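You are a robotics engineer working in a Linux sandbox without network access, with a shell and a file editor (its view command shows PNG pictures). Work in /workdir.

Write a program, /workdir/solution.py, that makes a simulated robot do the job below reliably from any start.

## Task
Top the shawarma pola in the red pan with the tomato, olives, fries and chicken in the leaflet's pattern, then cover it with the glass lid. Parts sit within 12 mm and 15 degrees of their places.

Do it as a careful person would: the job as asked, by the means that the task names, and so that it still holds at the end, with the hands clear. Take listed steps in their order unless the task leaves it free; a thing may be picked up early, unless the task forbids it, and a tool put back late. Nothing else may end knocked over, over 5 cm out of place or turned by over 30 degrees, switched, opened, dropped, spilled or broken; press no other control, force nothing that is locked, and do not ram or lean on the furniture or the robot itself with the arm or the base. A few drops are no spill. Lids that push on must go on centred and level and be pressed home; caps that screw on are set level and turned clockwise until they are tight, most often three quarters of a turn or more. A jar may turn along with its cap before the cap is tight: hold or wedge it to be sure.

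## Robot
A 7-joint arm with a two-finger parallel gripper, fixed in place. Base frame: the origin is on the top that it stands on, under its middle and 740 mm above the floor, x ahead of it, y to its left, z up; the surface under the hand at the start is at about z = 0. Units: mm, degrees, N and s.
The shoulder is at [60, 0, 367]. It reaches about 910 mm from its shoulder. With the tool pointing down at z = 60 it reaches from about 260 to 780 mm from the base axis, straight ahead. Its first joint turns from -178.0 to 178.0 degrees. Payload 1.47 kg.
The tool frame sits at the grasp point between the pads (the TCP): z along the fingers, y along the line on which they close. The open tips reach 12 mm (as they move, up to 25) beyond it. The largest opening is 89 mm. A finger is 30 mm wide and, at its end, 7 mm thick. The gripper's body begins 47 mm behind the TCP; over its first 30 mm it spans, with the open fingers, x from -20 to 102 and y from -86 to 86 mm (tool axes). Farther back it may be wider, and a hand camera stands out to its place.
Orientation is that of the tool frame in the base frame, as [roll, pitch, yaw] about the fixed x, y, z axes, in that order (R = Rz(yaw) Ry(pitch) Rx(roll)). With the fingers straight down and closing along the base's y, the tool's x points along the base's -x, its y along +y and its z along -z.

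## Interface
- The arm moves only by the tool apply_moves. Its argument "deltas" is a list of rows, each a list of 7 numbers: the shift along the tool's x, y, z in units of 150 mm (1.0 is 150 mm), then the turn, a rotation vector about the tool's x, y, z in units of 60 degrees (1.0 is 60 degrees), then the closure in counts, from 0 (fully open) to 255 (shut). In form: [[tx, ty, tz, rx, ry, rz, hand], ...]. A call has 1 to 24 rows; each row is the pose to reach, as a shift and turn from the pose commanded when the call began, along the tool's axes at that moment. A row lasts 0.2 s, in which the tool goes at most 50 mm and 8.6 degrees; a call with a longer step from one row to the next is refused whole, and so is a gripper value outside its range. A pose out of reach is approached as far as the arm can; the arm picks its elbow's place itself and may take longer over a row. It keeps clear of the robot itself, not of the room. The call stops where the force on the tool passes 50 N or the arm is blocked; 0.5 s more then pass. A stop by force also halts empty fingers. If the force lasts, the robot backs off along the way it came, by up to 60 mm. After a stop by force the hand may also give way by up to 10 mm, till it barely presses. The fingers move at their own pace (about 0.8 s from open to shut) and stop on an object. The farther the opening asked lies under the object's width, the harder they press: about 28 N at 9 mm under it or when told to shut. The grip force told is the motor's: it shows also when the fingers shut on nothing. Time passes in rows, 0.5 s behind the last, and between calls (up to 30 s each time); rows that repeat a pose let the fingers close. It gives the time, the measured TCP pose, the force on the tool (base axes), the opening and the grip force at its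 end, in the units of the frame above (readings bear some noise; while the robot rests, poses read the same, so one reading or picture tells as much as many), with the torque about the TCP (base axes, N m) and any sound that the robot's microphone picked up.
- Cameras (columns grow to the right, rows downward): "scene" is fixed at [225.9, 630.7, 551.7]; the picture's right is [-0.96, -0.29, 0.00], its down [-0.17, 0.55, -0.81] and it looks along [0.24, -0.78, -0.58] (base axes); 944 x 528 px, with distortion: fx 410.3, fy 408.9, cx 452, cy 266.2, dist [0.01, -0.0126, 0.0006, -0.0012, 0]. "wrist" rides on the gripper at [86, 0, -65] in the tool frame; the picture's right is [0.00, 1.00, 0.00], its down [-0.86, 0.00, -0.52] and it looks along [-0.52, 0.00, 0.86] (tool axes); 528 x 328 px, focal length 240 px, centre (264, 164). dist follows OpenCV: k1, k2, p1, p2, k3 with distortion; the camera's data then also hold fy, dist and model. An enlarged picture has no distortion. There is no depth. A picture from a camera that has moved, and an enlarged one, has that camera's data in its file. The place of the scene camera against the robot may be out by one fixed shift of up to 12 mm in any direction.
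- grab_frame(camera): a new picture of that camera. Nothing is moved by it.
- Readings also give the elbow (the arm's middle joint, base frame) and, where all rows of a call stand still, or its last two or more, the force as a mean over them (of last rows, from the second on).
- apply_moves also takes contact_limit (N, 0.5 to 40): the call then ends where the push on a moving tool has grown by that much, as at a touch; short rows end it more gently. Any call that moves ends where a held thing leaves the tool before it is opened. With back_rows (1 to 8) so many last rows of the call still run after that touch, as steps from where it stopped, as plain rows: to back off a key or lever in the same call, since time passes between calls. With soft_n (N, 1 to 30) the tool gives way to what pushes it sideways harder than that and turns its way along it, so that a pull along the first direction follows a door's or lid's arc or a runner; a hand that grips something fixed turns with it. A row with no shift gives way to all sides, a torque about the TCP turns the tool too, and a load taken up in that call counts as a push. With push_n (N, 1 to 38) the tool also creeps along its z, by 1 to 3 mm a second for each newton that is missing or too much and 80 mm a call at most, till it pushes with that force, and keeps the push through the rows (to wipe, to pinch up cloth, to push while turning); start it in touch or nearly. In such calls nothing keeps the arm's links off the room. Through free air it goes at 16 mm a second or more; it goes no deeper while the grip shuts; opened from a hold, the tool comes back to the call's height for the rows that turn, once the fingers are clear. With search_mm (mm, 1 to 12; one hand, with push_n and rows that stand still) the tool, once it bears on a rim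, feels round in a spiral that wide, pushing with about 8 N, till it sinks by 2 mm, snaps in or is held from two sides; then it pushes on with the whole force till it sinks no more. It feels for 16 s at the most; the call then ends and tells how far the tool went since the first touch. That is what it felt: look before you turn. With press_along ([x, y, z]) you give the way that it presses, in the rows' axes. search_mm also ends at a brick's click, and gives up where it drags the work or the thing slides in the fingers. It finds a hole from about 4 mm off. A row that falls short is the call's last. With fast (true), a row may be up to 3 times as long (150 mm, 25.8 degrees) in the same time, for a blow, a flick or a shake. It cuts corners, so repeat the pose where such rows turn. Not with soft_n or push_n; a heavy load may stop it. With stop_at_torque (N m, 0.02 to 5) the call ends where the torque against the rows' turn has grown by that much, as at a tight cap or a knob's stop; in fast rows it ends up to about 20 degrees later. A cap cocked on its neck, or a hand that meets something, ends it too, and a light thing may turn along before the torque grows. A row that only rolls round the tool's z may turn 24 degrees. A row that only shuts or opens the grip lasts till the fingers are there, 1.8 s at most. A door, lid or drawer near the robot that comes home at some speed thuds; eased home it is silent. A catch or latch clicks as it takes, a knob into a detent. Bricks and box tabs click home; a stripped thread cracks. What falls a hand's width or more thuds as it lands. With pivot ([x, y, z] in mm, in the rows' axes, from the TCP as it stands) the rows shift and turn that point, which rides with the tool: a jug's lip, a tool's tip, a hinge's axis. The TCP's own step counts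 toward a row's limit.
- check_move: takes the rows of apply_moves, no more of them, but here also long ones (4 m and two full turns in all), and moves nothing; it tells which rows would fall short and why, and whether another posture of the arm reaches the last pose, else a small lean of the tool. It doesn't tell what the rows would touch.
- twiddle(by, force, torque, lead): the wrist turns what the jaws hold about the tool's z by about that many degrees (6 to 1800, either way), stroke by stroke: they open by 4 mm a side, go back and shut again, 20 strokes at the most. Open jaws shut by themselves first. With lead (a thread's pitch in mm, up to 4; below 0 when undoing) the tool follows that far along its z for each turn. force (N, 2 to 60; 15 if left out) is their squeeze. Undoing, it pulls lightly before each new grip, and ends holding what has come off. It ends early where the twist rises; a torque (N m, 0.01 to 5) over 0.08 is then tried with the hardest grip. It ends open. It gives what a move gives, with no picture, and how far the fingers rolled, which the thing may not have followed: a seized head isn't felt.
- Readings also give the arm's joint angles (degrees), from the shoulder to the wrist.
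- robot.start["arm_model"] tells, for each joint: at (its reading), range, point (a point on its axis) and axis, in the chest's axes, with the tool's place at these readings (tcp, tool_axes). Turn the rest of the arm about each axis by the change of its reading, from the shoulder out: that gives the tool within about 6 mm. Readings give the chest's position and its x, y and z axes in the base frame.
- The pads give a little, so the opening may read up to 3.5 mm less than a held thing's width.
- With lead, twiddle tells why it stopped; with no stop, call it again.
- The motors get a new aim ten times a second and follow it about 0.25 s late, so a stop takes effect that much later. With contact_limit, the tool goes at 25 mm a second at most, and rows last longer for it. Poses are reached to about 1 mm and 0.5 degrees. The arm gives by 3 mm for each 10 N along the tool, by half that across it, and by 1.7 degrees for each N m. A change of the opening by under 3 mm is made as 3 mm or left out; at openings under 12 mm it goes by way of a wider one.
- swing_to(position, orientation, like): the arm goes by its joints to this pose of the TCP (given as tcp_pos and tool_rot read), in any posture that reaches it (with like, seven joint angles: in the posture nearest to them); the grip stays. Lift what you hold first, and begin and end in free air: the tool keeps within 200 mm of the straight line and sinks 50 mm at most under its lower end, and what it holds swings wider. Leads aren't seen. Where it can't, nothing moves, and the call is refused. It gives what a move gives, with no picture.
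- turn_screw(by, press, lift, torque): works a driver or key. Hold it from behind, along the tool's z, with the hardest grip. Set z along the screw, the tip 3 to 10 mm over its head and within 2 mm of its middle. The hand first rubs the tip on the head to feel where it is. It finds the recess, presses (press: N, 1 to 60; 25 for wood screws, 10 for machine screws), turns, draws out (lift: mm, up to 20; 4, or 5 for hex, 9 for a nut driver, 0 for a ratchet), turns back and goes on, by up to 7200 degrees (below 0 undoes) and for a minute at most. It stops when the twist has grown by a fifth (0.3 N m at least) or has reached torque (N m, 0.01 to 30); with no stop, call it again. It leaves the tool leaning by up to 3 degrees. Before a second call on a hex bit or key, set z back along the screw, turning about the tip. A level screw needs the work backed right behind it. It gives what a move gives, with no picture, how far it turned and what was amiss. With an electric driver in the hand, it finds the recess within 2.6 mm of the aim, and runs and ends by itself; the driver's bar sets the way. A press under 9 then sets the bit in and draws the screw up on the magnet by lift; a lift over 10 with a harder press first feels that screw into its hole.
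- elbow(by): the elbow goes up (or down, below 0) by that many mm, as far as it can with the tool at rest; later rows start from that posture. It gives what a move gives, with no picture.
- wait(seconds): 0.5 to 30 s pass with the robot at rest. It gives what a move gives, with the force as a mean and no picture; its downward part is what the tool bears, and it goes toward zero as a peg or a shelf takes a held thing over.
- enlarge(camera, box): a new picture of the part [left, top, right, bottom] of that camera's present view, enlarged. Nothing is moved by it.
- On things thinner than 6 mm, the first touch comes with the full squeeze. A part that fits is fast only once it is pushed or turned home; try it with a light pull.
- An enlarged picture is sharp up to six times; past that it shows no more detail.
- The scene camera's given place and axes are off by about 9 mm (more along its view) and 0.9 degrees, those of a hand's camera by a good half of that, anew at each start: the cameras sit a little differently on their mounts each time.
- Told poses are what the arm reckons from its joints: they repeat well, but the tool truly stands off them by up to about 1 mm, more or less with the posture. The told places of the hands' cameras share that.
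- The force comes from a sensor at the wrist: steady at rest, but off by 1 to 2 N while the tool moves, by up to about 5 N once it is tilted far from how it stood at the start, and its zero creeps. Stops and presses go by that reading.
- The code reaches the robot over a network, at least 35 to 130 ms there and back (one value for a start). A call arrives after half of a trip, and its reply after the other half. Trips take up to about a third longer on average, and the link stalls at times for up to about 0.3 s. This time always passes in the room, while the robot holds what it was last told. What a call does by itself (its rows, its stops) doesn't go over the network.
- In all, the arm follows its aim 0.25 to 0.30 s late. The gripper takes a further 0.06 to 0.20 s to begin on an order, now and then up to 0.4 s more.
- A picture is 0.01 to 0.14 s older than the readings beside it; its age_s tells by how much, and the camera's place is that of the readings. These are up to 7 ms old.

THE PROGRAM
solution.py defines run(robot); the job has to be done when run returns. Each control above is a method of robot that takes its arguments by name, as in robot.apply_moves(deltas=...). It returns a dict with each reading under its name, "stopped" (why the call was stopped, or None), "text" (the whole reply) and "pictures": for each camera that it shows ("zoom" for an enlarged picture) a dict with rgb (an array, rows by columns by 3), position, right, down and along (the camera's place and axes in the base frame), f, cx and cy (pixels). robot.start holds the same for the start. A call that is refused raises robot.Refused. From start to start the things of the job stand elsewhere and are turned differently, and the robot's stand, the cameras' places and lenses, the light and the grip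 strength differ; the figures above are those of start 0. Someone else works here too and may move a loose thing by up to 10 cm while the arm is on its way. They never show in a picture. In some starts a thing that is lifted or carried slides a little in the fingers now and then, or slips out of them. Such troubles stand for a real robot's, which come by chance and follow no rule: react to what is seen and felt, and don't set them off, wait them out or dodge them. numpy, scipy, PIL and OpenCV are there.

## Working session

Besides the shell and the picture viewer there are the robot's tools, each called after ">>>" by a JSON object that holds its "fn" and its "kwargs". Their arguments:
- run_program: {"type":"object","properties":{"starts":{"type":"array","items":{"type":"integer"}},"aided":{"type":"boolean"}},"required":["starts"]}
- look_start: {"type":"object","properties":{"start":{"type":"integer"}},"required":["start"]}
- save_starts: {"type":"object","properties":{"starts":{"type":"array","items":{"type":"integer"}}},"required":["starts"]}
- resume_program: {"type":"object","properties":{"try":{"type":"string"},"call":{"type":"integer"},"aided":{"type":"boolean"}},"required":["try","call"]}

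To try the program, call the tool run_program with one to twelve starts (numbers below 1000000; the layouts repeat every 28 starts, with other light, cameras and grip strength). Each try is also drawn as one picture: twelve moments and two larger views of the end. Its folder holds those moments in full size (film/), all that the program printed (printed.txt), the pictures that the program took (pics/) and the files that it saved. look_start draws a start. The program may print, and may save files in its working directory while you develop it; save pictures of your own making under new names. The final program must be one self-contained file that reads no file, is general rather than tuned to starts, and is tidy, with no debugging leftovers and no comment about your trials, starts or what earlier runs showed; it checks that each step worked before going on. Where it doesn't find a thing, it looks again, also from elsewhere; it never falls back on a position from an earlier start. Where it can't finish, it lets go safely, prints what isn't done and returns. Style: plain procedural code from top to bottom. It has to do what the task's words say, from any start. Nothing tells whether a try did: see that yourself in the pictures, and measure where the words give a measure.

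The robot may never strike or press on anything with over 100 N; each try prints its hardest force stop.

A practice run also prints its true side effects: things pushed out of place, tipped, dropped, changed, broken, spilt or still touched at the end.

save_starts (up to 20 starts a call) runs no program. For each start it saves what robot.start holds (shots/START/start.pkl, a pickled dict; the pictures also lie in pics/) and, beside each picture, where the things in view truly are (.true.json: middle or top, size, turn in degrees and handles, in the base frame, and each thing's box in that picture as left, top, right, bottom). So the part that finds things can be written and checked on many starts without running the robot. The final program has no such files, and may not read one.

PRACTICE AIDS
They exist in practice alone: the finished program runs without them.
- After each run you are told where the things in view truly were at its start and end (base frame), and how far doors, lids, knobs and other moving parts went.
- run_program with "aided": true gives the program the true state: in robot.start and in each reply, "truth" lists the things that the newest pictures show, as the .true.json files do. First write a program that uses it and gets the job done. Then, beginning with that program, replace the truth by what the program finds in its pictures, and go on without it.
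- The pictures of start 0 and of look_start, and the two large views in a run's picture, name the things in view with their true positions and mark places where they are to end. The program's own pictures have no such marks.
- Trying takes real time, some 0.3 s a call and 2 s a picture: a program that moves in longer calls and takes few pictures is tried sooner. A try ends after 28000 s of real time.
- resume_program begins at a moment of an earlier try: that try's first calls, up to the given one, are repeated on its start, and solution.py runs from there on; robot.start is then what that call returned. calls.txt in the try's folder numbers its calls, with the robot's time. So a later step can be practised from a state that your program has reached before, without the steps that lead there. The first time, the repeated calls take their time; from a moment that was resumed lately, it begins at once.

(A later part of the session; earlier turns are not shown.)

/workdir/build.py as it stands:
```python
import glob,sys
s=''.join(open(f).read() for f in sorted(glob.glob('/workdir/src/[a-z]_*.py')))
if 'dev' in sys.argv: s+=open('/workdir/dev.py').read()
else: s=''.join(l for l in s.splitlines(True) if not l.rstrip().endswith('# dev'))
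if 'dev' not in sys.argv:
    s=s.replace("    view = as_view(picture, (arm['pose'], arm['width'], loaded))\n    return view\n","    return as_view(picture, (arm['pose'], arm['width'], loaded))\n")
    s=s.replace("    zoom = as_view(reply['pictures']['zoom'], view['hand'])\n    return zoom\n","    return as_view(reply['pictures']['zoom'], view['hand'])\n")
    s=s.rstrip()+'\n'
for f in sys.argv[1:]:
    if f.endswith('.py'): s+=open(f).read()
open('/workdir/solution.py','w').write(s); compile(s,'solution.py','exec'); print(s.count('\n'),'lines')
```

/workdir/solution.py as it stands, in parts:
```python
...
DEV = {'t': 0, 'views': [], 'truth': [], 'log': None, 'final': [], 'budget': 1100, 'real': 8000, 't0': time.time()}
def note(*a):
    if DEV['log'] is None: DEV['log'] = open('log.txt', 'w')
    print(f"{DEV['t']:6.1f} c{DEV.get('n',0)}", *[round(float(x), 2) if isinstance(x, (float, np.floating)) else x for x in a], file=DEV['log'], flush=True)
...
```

>>> {"fn": "run_program", "kwargs": {"starts": [15,177,16,17,19,21,23,25], "aided": true}}

```text
start 15: the program ran to its end; ended at 62 s after 44 calls; force stops 0; side effects: none; picture: runs/032_start15/film.png
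truly, at the start (base frame, mm): red nonstick pan middle [553.0, -45.0, 38.0], turned -180.0 degrees; glass lid middle [843.0, -65.0, 40.0], turned 180.0 degrees; french fry middle [294.0, -286.0, 6.0], turned 102.0 degrees; chicken piece middle [362.0, 68.0, 18.0], turned -63.0 degrees; olive ring middle [392.0, -21.0, 15.0], turned 113.0 degrees; french fry middle [223.0, -180.0, 16.0], turned -175.0 degrees; chicken piece middle [306.0, -57.0, 18.0], turned 179.0 degrees; olive ring middle [401.0, -78.0, 15.0], turned -15.0 degrees; french fry middle [328.0, -138.0, 16.0], turned -179.0 degrees; chicken piece middle [198.0, -43.0, 18.0], turned 176.0 degrees; olive ring middle [309.0, 108.0, 15.0], turned 77.0 degrees; french fry middle [223.0, -138.0, 16.0], turned -177.0 degrees; chicken piece middle [358.0, 121.0, 18.0], turned 158.0 degrees; olive ring middle [214.0, 115.0, 15.0], turned 90.0 degrees; french fry middle [328.0, -96.0, 16.0], turned -176.0 degrees; chicken piece middle [279.0, 31.0, 18.0], turned -125.0 degrees
truly, at the end (base frame, mm): red nonstick pan middle [553.0, -45.0, 38.0], turned 180.0 degrees; glass lid middle [551.0, -45.0, 89.0], turned -180.0 degrees; french fry middle [294.0, -286.0, 6.0], turned 102.0 degrees; chicken piece middle [362.0, 68.0, 18.0], turned -63.0 degrees; olive ring middle [392.0, -21.0, 15.0], turned 113.0 degrees; french fry middle [223.0, -180.0, 16.0], turned -175.0 degrees; chicken piece middle [306.0, -57.0, 18.0], turned 179.0 degrees; olive ring middle [401.0, -78.0, 15.0], turned -15.0 degrees; french fry middle [328.0, -138.0, 16.0], turned -179.0 degrees; chicken piece middle [198.0, -43.0, 18.0], turned 176.0 degrees; olive ring middle [309.0, 108.0, 15.0], turned 77.0 degrees; french fry middle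 [223.0, -138.0, 16.0], turned -177.0 degrees; chicken piece middle [358.0, 121.0, 18.0], turned 158.0 degrees; olive ring middle [214.0, 115.0, 15.0], turned 90.0 degrees; french fry middle [328.0, -96.0, 16.0], turned -176.0 degrees; chicken piece middle [279.0, 31.0, 18.0], turned -125.0 degrees

start 177: the program ran to its end; ended at 95 s after 62 calls; force stops 0; side effects: none; picture: runs/032_start177/film.png
truly, at the start (base frame, mm): red nonstick pan middle [553.0, -45.0, 38.0], turned -180.0 degrees; glass lid middle [904.0, -77.0, 40.0], turned -94.0 degrees; french fry middle [192.0, -294.0, 6.0], turned -27.0 degrees; chicken piece middle [344.0, -61.0, 18.0], turned 175.0 degrees; olive ring middle [395.0, 34.0, 15.0], turned 68.0 degrees; french fry middle [223.0, -180.0, 16.0], turned -175.0 degrees; chicken piece middle [273.0, -43.0, 18.0], turned 165.0 degrees; olive ring middle [281.0, 139.0, 9.0], turned 177.0 degrees; french fry middle [337.0, -145.0, 16.0], turned 166.0 degrees; chicken piece middle [198.0, -43.0, 18.0], turned 176.0 degrees; olive ring middle [336.0, -13.0, 15.0], turned 177.0 degrees; french fry middle [223.0, -138.0, 16.0], turned -177.0 degrees; chicken piece middle [391.0, 138.0, 12.0], turned -174.0 degrees; olive ring middle [250.0, 50.0, 15.0], turned -112.0 degrees; french fry middle [328.0, -96.0, 16.0], turned -176.0 degrees; chicken piece middle [292.0, 5.0, 18.0], turned 99.0 degrees
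truly, at the end (base frame, mm): red nonstick pan middle [553.0, -45.0, 38.0], turned 180.0 degrees; glass lid middle [553.0, -45.0, 89.0], turned -94.0 degrees; french fry middle [192.0, -294.0, 6.0], turned -27.0 degrees; chicken piece middle [344.0, -61.0, 18.0], turned 175.0 degrees; olive ring middle [395.0, 34.0, 15.0], turned 68.0 degrees; french fry middle [223.0, -180.0, 16.0], turned -175.0 degrees; chicken piece middle [273.0, -43.0, 18.0], turned 165.0 degrees; olive ring middle [281.0, 139.0, 9.0], turned 177.0 degrees; french fry middle [337.0, -145.0, 16.0], turned 166.0 degrees; chicken piece middle [198.0, -43.0, 18.0], turned 176.0 degrees; olive ring middle [336.0, -13.0, 15.0], turned 177.0 degrees; french fry middle [223.0, -138.0, 16.0], turned -177.0 degrees; chicken piece middle [391.0, 138.0, 12.0], turned -174.0 degrees; olive ring middle [250.0, 50.0, 15.0], turned -112.0 degrees; french fry middle [328.0, -96.0, 16.0], turned -176.0 degrees; chicken piece middle [292.0, 5.0, 18.0], turned 99.0 degrees

start 16: the program ran to its end; ended at 70 s after 42 calls; force stops 0; side effects: none; picture: runs/032_start16/film.png
truly, at the start (base frame, mm): red nonstick pan middle [556.0, -38.0, 38.0], turned 180.0 degrees; glass lid middle [846.0, -60.0, 40.0], turned 180.0 degrees; french fry middle [219.0, -254.0, 6.0], turned 163.0 degrees; chicken piece middle [351.0, -34.0, 18.0], turned -180.0 degrees; olive ring middle [416.0, 78.0, 15.0], turned 0.0 degrees; french fry middle [225.0, -171.0, 16.0], turned -176.0 degrees; chicken piece middle [299.0, 64.0, 18.0], turned -90.0 degrees; olive ring middle [404.0, -27.0, 15.0], turned -15.0 degrees; french fry middle [330.0, -129.0, 16.0], turned -179.0 degrees; chicken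 piece middle [201.0, -34.0, 18.0], turned 175.0 degrees; olive ring middle [330.0, 109.0, 15.0], turned -112.0 degrees; french fry middle [225.0, -129.0, 16.0], turned -177.0 degrees; chicken piece middle [351.0, 20.0, 18.0], turned 168.0 degrees; olive ring middle [266.0, 91.0, 15.0], turned 0.0 degrees; french fry middle [330.0, -87.0, 16.0], turned -177.0 degrees; chicken piece middle [276.0, 20.0, 18.0], turned -179.0 degrees
truly, at the end (base frame, mm): red nonstick pan middle [556.0, -38.0, 38.0], turned 180.0 degrees; glass lid middle [555.0, -37.0, 89.0], turned 179.0 degrees; french fry middle [219.0, -254.0, 6.0], turned 163.0 degrees; chicken piece middle [351.0, -34.0, 18.0], turned -180.0 degrees; olive ring middle [416.0, 78.0, 15.0], turned 0.0 degrees; french fry middle [225.0, -171.0, 16.0], turned -176.0 degrees; chicken piece middle [299.0, 64.0, 18.0], turned -90.0 degrees; olive ring middle [404.0, -27.0, 15.0], turned -15.0 degrees; french fry middle [330.0, -129.0, 16.0], turned -179.0 degrees; chicken piece middle [201.0, -34.0, 18.0], turned 175.0 degrees; olive ring middle [330.0, 109.0, 15.0], turned -112.0 degrees; french fry middle [225.0, -129.0, 16.0], turned -177.0 degrees; chicken piece middle [351.0, 20.0, 18.0], turned 168.0 degrees; olive ring middle [266.0, 91.0, 15.0], turned 0.0 degrees; french fry middle [330.0, -87.0, 16.0], turned -177.0 degrees; chicken piece middle [276.0, 20.0, 18.0], turned -179.0 degrees

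start 17: the program ran to its end; ended at 67 s after 44 calls; force stops 0; side effects: none; picture: runs/032_start17/film.png
truly, at the start (base frame, mm): red nonstick pan middle [560.0, -31.0, 38.0], turned -180.0 degrees; glass lid middle [905.0, 26.0, 40.0], turned 22.0 degrees; french fry middle [329.0, -186.0, 16.0], turned -71.0 degrees; chicken piece middle [403.0, -43.0, 18.0], turned -152.0 degrees; olive ring middle [320.0, 133.0, 15.0], turned 180.0 degrees; french fry middle [231.0, -167.0, 16.0], turned -175.0 degrees; chicken piece middle [280.0, -30.0, 18.0], turned 165.0 degrees; olive ring middle [409.0, 83.0, 15.0], turned -6.0 degrees; french fry middle [336.0, -124.0, 16.0], turned -179.0 degrees; chicken piece middle [205.0, -30.0, 18.0], turned 176.0 degrees; olive ring middle [294.0, 61.0, 15.0], turned 172.0 degrees; french fry middle [231.0, -125.0, 16.0], turned -177.0 degrees; chicken piece middle [355.0, 25.0, 18.0], turned 168.0 degrees; olive ring middle [270.0, 95.0, 15.0], turned 0.0 degrees; french fry middle [336.0, -82.0, 16.0], turned -176.0 degrees; chicken piece middle [280.0, 24.0, 18.0], turned -178.0 degrees
truly, at the end (base frame, mm): red nonstick pan middle [560.0, -31.0, 38.0], turned -180.0 degrees; glass lid middle [561.0, -33.0, 89.0], turned 21.0 degrees; french fry middle [329.0, -186.0, 16.0], turned -71.0 degrees; chicken piece middle [403.0, -43.0, 18.0], turned -152.0 degrees; olive ring middle [320.0, 133.0, 15.0], turned 180.0 degrees; french fry middle [231.0, -167.0, 16.0], turned -175.0 degrees; chicken piece middle [280.0, -30.0, 18.0], turned 165.0 degrees; olive ring middle [409.0, 83.0, 15.0], turned -6.0 degrees; french fry middle [336.0, -124.0, 16.0], turned -179.0 degrees; chicken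 piece middle [205.0, -30.0, 18.0], turned 176.0 degrees; olive ring middle [294.0, 61.0, 15.0], turned 172.0 degrees; french fry middle [231.0, -125.0, 16.0], turned -177.0 degrees; chicken piece middle [355.0, 25.0, 18.0], turned 168.0 degrees; olive ring middle [270.0, 95.0, 15.0], turned 0.0 degrees; french fry middle [336.0, -82.0, 16.0], turned -176.0 degrees; chicken piece middle [280.0, 24.0, 18.0], turned -178.0 degrees

start 19: the program ran to its end; ended at 127 s after 86 calls; force stops 0; side effects: none; picture: runs/032_start19/film.png
truly, at the start (base frame, mm): red nonstick pan middle [553.0, -45.0, 38.0], turned -180.0 degrees; glass lid middle [897.0, -28.0, 40.0], turned 164.0 degrees; french fry middle [314.0, -377.0, 6.0], turned -72.0 degrees; chicken piece middle [320.0, 136.0, 14.0], turned -98.0 degrees; olive ring middle [402.0, 95.0, 15.0], turned 25.0 degrees; french fry middle [223.0, -180.0, 16.0], turned -175.0 degrees; chicken piece middle [273.0, -43.0, 18.0], turned 165.0 degrees; olive ring middle [389.0, 135.0, 9.0], turned 69.0 degrees; french fry middle [328.0, -138.0, 16.0], turned -179.0 degrees; chicken piece middle [228.0, -46.0, 18.0], turned 82.0 degrees; olive ring middle [333.0, 70.0, 15.0], turned 121.0 degrees; french fry middle [223.0, -138.0, 16.0], turned -177.0 degrees; chicken piece middle [377.0, 16.0, 18.0], turned -115.0 degrees; olive ring middle [244.0, 18.0, 15.0], turned -179.0 degrees; french fry middle [328.0, -96.0, 16.0], turned -176.0 degrees; chicken piece middle [293.0, 3.0, 18.0], turned 23.0 degrees
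truly, at the end (base frame, mm): red nonstick pan middle [553.0, -45.0, 38.0], turned -180.0 degrees; glass lid middle [556.0, -42.0, 92.0], turned 166.0 degrees; french fry middle [314.0, -377.0, 6.0], turned -72.0 degrees; chicken piece middle [320.0, 137.0, 14.0], turned -98.0 degrees; olive ring middle [402.0, 95.0, 15.0], turned 25.0 degrees; french fry middle [223.0, -180.0, 16.0], turned -175.0 degrees; chicken piece middle [273.0, -43.0, 18.0], turned 165.0 degrees; olive ring middle [389.0, 135.0, 9.0], turned 69.0 degrees; french fry middle [328.0, -138.0, 16.0], turned -179.0 degrees; chicken piece middle [228.0, -46.0, 18.0], turned 82.0 degrees; olive ring middle [333.0, 70.0, 15.0], turned 121.0 degrees; french fry middle [223.0, -138.0, 16.0], turned -177.0 degrees; chicken piece middle [377.0, 16.0, 18.0], turned -115.0 degrees; olive ring middle [244.0, 18.0, 15.0], turned -179.0 degrees; french fry middle [328.0, -96.0, 16.0], turned -176.0 degrees; chicken piece middle [293.0, 3.0, 18.0], turned 23.0 degrees

start 21: the program ran to its end; ended at 67 s after 42 calls; force stops 0; side effects: none; picture: runs/032_start21/film.png
truly, at the start (base frame, mm): red nonstick pan middle [555.0, -54.0, 38.0], turned 179.0 degrees; glass lid middle [909.0, -17.0, 40.0], turned 85.0 degrees; french fry middle [293.0, -235.0, 13.0], turned 80.0 degrees; chicken piece middle [390.0, 3.0, 18.0], turned 126.0 degrees; olive ring middle [347.0, 13.0, 15.0], turned 174.0 degrees; french fry middle [222.0, -182.0, 16.0], turned -176.0 degrees; chicken piece middle [337.0, -51.0, 18.0], turned -88.0 degrees; olive ring middle [410.0, 47.0, 15.0], turned -1.0 degrees; french fry middle [328.0, -142.0, 16.0], turned 180.0 degrees; chicken piece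 middle [200.0, -44.0, 18.0], turned 174.0 degrees; olive ring middle [317.0, 86.0, 15.0], turned 41.0 degrees; french fry middle [223.0, -140.0, 16.0], turned -178.0 degrees; chicken piece middle [370.0, 128.0, 15.0], turned 127.0 degrees; olive ring middle [247.0, 113.0, 15.0], turned -49.0 degrees; french fry middle [329.0, -100.0, 16.0], turned -177.0 degrees; chicken piece middle [276.0, 8.0, 18.0], turned -180.0 degrees
truly, at the end (base frame, mm): red nonstick pan middle [555.0, -54.0, 38.0], turned 179.0 degrees; glass lid middle [556.0, -55.0, 89.0], turned 85.0 degrees; french fry middle [293.0, -235.0, 13.0], turned 80.0 degrees; chicken piece middle [390.0, 3.0, 18.0], turned 126.0 degrees; olive ring middle [347.0, 13.0, 15.0], turned 174.0 degrees; french fry middle [222.0, -182.0, 16.0], turned -176.0 degrees; chicken piece middle [337.0, -51.0, 18.0], turned -88.0 degrees; olive ring middle [410.0, 47.0, 15.0], turned -1.0 degrees; french fry middle [328.0, -142.0, 16.0], turned 180.0 degrees; chicken piece middle [200.0, -44.0, 18.0], turned 174.0 degrees; olive ring middle [317.0, 86.0, 15.0], turned 41.0 degrees; french fry middle [223.0, -140.0, 16.0], turned -178.0 degrees; chicken piece middle [370.0, 128.0, 15.0], turned 127.0 degrees; olive ring middle [247.0, 113.0, 15.0], turned -49.0 degrees; french fry middle [329.0, -100.0, 16.0], turned -177.0 degrees; chicken piece middle [276.0, 8.0, 18.0], turned -180.0 degrees

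start 23: the program ran to its end; ended at 65 s after 44 calls; force stops 0; side effects: none; picture: runs/032_start23/film.png
truly, at the start (base frame, mm): red nonstick pan middle [553.0, -45.0, 38.0], turned -180.0 degrees; glass lid middle [843.0, -65.0, 40.0], turned 180.0 degrees; french fry middle [295.0, -290.0, 6.0], turned -87.0 degrees; chicken piece middle [396.0, 21.0, 18.0], turned 67.0 degrees; olive ring middle [376.0, 79.0, 15.0], turned -138.0 degrees; french fry middle [229.0, -194.0, 16.0], turned 58.0 degrees; chicken piece middle [273.0, -43.0, 18.0], turned 165.0 degrees; olive ring middle [396.0, -69.0, 15.0], turned 145.0 degrees; french fry middle [328.0, -138.0, 16.0], turned -179.0 degrees; chicken piece middle [201.0, -57.0, 18.0], turned 82.0 degrees; olive ring middle [301.0, 74.0, 15.0], turned 134.0 degrees; french fry middle [223.0, -138.0, 16.0], turned -177.0 degrees; chicken piece middle [345.0, -35.0, 18.0], turned -38.0 degrees; olive ring middle [217.0, 101.0, 15.0], turned -111.0 degrees; french fry middle [328.0, -96.0, 16.0], turned -176.0 degrees; chicken piece middle [273.0, 11.0, 18.0], turned -178.0 degrees
truly, at the end (base frame, mm): red nonstick pan middle [553.0, -45.0, 38.0], turned -180.0 degrees; glass lid middle [553.0, -43.0, 89.0], turned -179.0 degrees; french fry middle [295.0, -290.0, 6.0], turned -87.0 degrees; chicken piece middle [396.0, 21.0, 18.0], turned 67.0 degrees; olive ring middle [376.0, 79.0, 15.0], turned -138.0 degrees; french fry middle [229.0, -194.0, 16.0], turned 58.0 degrees; chicken piece middle [273.0, -43.0, 18.0], turned 165.0 degrees; olive ring middle [396.0, -69.0, 15.0], turned 145.0 degrees; french fry middle [328.0, -138.0, 16.0], turned -179.0 degrees; chicken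 piece middle [201.0, -57.0, 18.0], turned 82.0 degrees; olive ring middle [301.0, 74.0, 15.0], turned 134.0 degrees; french fry middle [223.0, -138.0, 16.0], turned -177.0 degrees; chicken piece middle [345.0, -35.0, 18.0], turned -38.0 degrees; olive ring middle [217.0, 101.0, 15.0], turned -111.0 degrees; french fry middle [328.0, -96.0, 16.0], turned -176.0 degrees; chicken piece middle [273.0, 11.0, 18.0], turned -178.0 degrees

start 25: the program ran to its end; ended at 74 s after 42 calls; force stops 0; side effects: none; picture: runs/032_start25/film.png
truly, at the start (base frame, mm): red nonstick pan middle [553.0, -45.0, 38.0], turned -180.0 degrees; glass lid middle [874.0, 6.0, 40.0], turned 177.0 degrees; french fry middle [301.0, -211.0, 16.0], turned -24.0 degrees; chicken piece middle [366.0, 75.0, 18.0], turned -69.0 degrees; olive ring middle [266.0, 134.0, 9.0], turned -71.0 degrees; french fry middle [223.0, -180.0, 16.0], turned -175.0 degrees; chicken piece middle [273.0, -43.0, 18.0], turned 165.0 degrees; olive ring middle [402.0, -39.0, 15.0], turned -155.0 degrees; french fry middle [328.0, -138.0, 16.0], turned -179.0 degrees; chicken piece middle [198.0, -43.0, 18.0], turned 176.0 degrees; olive ring middle [313.0, 70.0, 15.0], turned 0.0 degrees; french fry middle [223.0, -138.0, 16.0], turned -177.0 degrees; chicken piece middle [394.0, 12.0, 18.0], turned -106.0 degrees; olive ring middle [250.0, 20.0, 15.0], turned -42.0 degrees; french fry middle [328.0, -96.0, 16.0], turned -176.0 degrees; chicken piece middle [295.0, 23.0, 18.0], turned 120.0 degrees
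truly, at the end (base frame, mm): red nonstick pan middle [553.0, -45.0, 38.0], turned 180.0 degrees; glass lid middle [553.0, -44.0, 89.0], turned 178.0 degrees; french fry middle [301.0, -211.0, 16.0], turned -24.0 degrees; chicken piece middle [366.0, 75.0, 18.0], turned -69.0 degrees; olive ring middle [266.0, 134.0, 9.0], turned -71.0 degrees; french fry middle [223.0, -180.0, 16.0], turned -175.0 degrees; chicken piece middle [273.0, -43.0, 18.0], turned 165.0 degrees; olive ring middle [402.0, -39.0, 15.0], turned -155.0 degrees; french fry middle [328.0, -138.0, 16.0], turned -179.0 degrees; chicken piece middle [198.0, -43.0, 18.0], turned 176.0 degrees; olive ring middle [313.0, 70.0, 15.0], turned 0.0 degrees; french fry middle [223.0, -138.0, 16.0], turned -177.0 degrees; chicken piece middle [394.0, 12.0, 18.0], turned -106.0 degrees; olive ring middle [250.0, 20.0, 15.0], turned -42.0 degrees; french fry middle [328.0, -96.0, 16.0], turned -176.0 degrees; chicken piece middle [295.0, 23.0, 18.0], turned 120.0 degrees
```

```bash
cd /workdir && for r in runs/032_start*; do echo "== $r"; grep -E "INJ|held knob|seated|lid at|gripped|MOVED|LOST" $r/log.txt | cut -c1-170 | sed 's/stopped in row.*to \[/stop [/; s/ J .*//'; done
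```

```text
== runs/032_start15
   0.0 c0 INJECTED [-0. -0.]
  32.1 c23 lid at [842.8 -65.3  10. ] [290.7 -19.5]
  39.5 c27 lid gripped [833.1 -64.5  75.1  -4.8  39.9  -3.3] 37.7 28.5
  45.7 c30 held knob 0.62 [551.5 -45.4 144. ] [551.5 -45.9  59. ] hand [541.8 -45.1 149.2  -4.7  39.9  -3.4] drop [542.5 -45.  124.1  -4.8  39.9  -3.3]
  50.1 c32 seated [542.5 -45. ] [0.1 0.2 1.5 0.1 0.1 0. ] 37.7
  59.0 c42 lid at [551.5 -45.7  59. ] [-0.7  0.2]
== runs/032_start16
   0.0 c0 INJECTED [0. 0.]
  36.7 c23 lid at [846.6 -58.7  10. ] [291.8 -21.5]
  44.5 c27 lid gripped [836.9 -58.   75.1  -4.3  39.9  -3. ] 37.5 28.2
  50.7 c30 held knob 0.62 [555.7 -33.  144. ] [555.2 -36.   59. ] hand [545.5 -35.3 149.2  -4.4  39.9  -3. ] drop [545.2 -36.4 124.1  -4.3  39.9  -3. ]
  55.5 c32 seated [545.2 -36.4] [ 0.6  0.3  0.  -0.2  0.2 -0.2] 37.5
  64.8 c40 lid at [555.2 -36.3  59. ] [0.3 0.9]
== runs/032_start17
   0.0 c0 INJECTED [-2.4 -2.5]
  34.5 c23 lid at [906.5  27.7  10. ] [346.4  57.7]
  40.1 c27 lid gripped [896.8  27.4  75.1   1.9  40.    1.3] 37.5 28.3
  47.1 c30 held knob 0.59 [561.2 -27.5 144. ] [560.2 -30.   59. ] hand [550.5 -30.3 147.7   1.5  40.3   1.2] drop [550.5 -30.3 124.1   1.9  40.    1.3]
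  51.4 c32 seated [548.  -32.8] [ 1.3  0.7  3.1  0.4  0.1 -0.1] 37.5
  55.0 c34 seated [551.  -32.8] [-0.5  0.5 -0.5 -0.3 -0.1 -0.2] 37.5
  62.4 c42 lid at [562.2 -31.   59. ] [ 2. -1.]
== runs/032_start177
   0.0 c0 INJECTED [-1.4 -3.2]
  42.6 c29 lid at [857.6 -51.7  10. ] [305.8  -6. ]
  50.1 c33 lid gripped [847.9 -51.1  75.1  -3.7  39.9  -2.6] 37.5 27.2
  56.6 c36 held knob 0.6 [551.6 -41.2 144. ] [551.1 -44.7  59. ] hand [541.4 -44.1 147.6  -3.8  40.1  -2.4] drop [542.1 -45.1 124.1  -3.7  39.9  -2.6]
  60.6 c38 seated [540.7 -48.3] [ 1.  -0.3  5.1  0.2  0.1 -0.2] 37.5
  64.0 c40 seated [543.7 -48.3] [-0.2  1.   3.4  0.3 -0.2 -0.3] 37.5
  67.5 c42 seated [542.2 -45.7] [ 0.4 -0.3  3.2  0.2  0.6  0.2] 37.5
  71.0 c44 seated [539.2 -45.7] [-0.4 -0.6  3.3 -0.3 -0.2 -0.2] 37.5
  74.6 c46 seated [537.7 -48.3] [ 0.4  0.6  3.5  0.   0.1 -0.7] 37.5
  77.8 c48 seated [539.2 -50.9] [-0.   0.6  4.5  0.   0.   0. ] 37.5
  81.0 c50 seated [542.2 -50.9] [-0.1 -1.   4.7 -0.2  0.1 -0. ] 37.5
  85.1 c52 seated [545.  -45.8] [-0.3  0.2 -0.1 -0.   0.2  0.8] 37.5
  92.3 c60 lid at [554.1 -45.7  59. ] [ 2.3 -0. ]
== runs/032_start19
   0.0 c0 INJECTED [2.8 2.2]
  33.0 c23 lid at [897.7 -28.   10. ] [345.6  17.2]
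  38.1 c27 lid gripped [888.  -27.7  75.1  -1.9  40.   -1.3] 37.7 27.7
  45.2 c30 held knob 0.55 [550. -48. 144.] [552. -45.  59.] hand [542.3 -44.7 147.   -1.8  40.1  -1.4] drop [542.4 -44.9 124.1  -1.9  40.   -1.3]
  49.3 c32 seated [545.2 -42.7] [ 0.8 -1.   3.3 -0.3  0.3  0.1] 37.7
  52.6 c34 seated [548.2 -42.7] [-0.7 -0.5  3.5 -0.1 -0.2  0.2] 37.7
  55.5 c36 seated [546.7 -40.1] [ 0.6  1.4  8.7 -0.   0.2  0.6] 37.7
  58.3 c38 seated [543.7 -40.1] [-0.8  0.1  8.1 -0.  -0.2 -0.3] 37.7
  61.5 c40 seated [542.2 -42.7] [ 1.2 -0.4  6.2 -0.2  0.2 -0.1] 37.7
  64.7 c42 seated [543.7 -45.3] [-0.1  0.2  6.8  0.5  0.1 -0.3] 37.7
  68.0 c44 seated [546.7 -45.3] [-0.4 -0.5  2.9 -0.1  0.2 -0.4] 37.7
  71.0 c46 seated [549.5 -40.2] [ 0.5  0.4  6.8 -0.2 -0.1  0.9] 37.7
  74.0 c48 seated [545.2 -37.7] [-0.1  0.1  7.6 -0.1 -0.  -0.2] 37.7
  77.2 c50 seated [540.8 -40.2] [ 0.1  0.4  6.6 -0.3  0.1  0.1] 37.7
  80.4 c52 seated [540.8 -45.2] [ 0.1 -0.1  5.5  0.7 -0.1 -0.4] 37.7
  83.3 c54 seated [545.2 -47.7] [-0.2  0.3  7.1 -0.1 -0.  -0. ] 37.7
  86.7 c56 seated [549.5 -45.2] [-0.6 -0.1  2.8 -0.1 -0.1 -0. ] 37.7
  89.7 c58 seated [549.5 -45.2] [0.3 0.4 5.7 0.4 0.1 0.3] 37.7
  99.3 c66 lid at [555.9 -44.8  59. ] [3.8 0.4]
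 107.4 c70 lid gripped [546.3 -43.9 124.1  -5.2  39.8  -3.6] 37.2 27.7
 108.6 c72 held knob 0.64 [552. -46. 144.] [552.  -45.5  59. ] hand [542.3 -44.6 148.3  -5.1  39.8  -3.7] drop [542.4 -44.3 124.1  -5.2  39.8  -3.6]
 113.2 c74 seated [545.2 -42.1] [ 0.6  0.2 -0.1 -0.6  0.2  0.2] 37.2
 124.3 c84 lid at [555.7 -42.5  59. ] [3.6 2.7]
== runs/032_start21
   0.0 c0 INJECTED [ 3.2 -1.3]
  33.8 c23 lid at [910.2 -16.9  10. ] [355.3  37.1]
  39.7 c27 lid gripped [900.5 -16.7  75.1  -1.1  40.   -0.8] 37.7 25.7
  46.7 c30 held knob 0.59 [554.9 -51.6 144. ] [554.9 -54.1  59. ] hand [545.2 -53.9 149.6  -1.4  40.1  -0.9] drop [545.2 -53.8 124.1  -1.1  40.   -0.8]
  51.4 c32 seated [548.5 -55.1] [-0.1 -0.   0.3  0.3 -0.1  0.3] 37.7
  61.1 c40 lid at [556.9 -53.6  59. ] [2.  0.4]
== runs/032_start23
   0.0 c0 INJECTED [-3.2  1.4]
  34.5 c23 lid at [844. -64.  10.] [290.9 -19.4]
  41.8 c27 lid gripped [834.4 -63.2  75.1  -4.7  39.9  -3.3] 37.7 27.7
  48.2 c30 held knob 0.62 [555.4 -43.3 144. ] [553.9 -45.3  59. ] hand [544.2 -44.5 149.5  -4.8  39.6  -3.5] drop [543.5 -43.8 124.1  -4.7  39.9  -3.3]
  52.6 c32 seated [540.2 -42.4] [ 0.8 -1.2  2.9 -0.   0.4  0.5] 37.7
  56.2 c34 seated [543.2 -42.4] [ 0.1 -0.2  0.2  0.   0.1  0.2] 37.7
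  62.7 c42 lid at [554.1 -42.1  59. ] [1.  2.5]
== runs/032_start25
   0.0 c0 INJECTED [-0.  0.]
  36.7 c23 lid at [875.5   6.   10. ] [322.1  50.9]
  45.6 c27 lid gripped [865.8   5.9  75.1   0.4  40.    0.3] 37.4 20.2
  52.3 c30 held knob 0.6 [554.8 -43.4 144. ] [553.8 -45.4  59. ] hand [544.1 -45.5 147.8   0.4  40.    0.2] drop [543.7 -45.  124.1   0.4  40.    0.3]
  57.0 c32 seated [543.7 -45. ] [ 0.1 -0.1 -0.1  0.3  0.1  0.2] 37.4
  67.3 c40 lid at [554.  -43.7  59. ] [0.6 1.3]
```

```bash
cd /workdir && python3 build.py && awk 'length>120' solution.py | wc -l && grep -c "note(\|DEV\|# dev\|truth" solution.py; cp solution.py final_v2.py; md5sum solution.py; diff final_v1.py final_v2.py | wc -l
```

```text
1460 lines
0
0
95306c0b8aaaaaa79766a5c62f5b781b  solution.py
64
```

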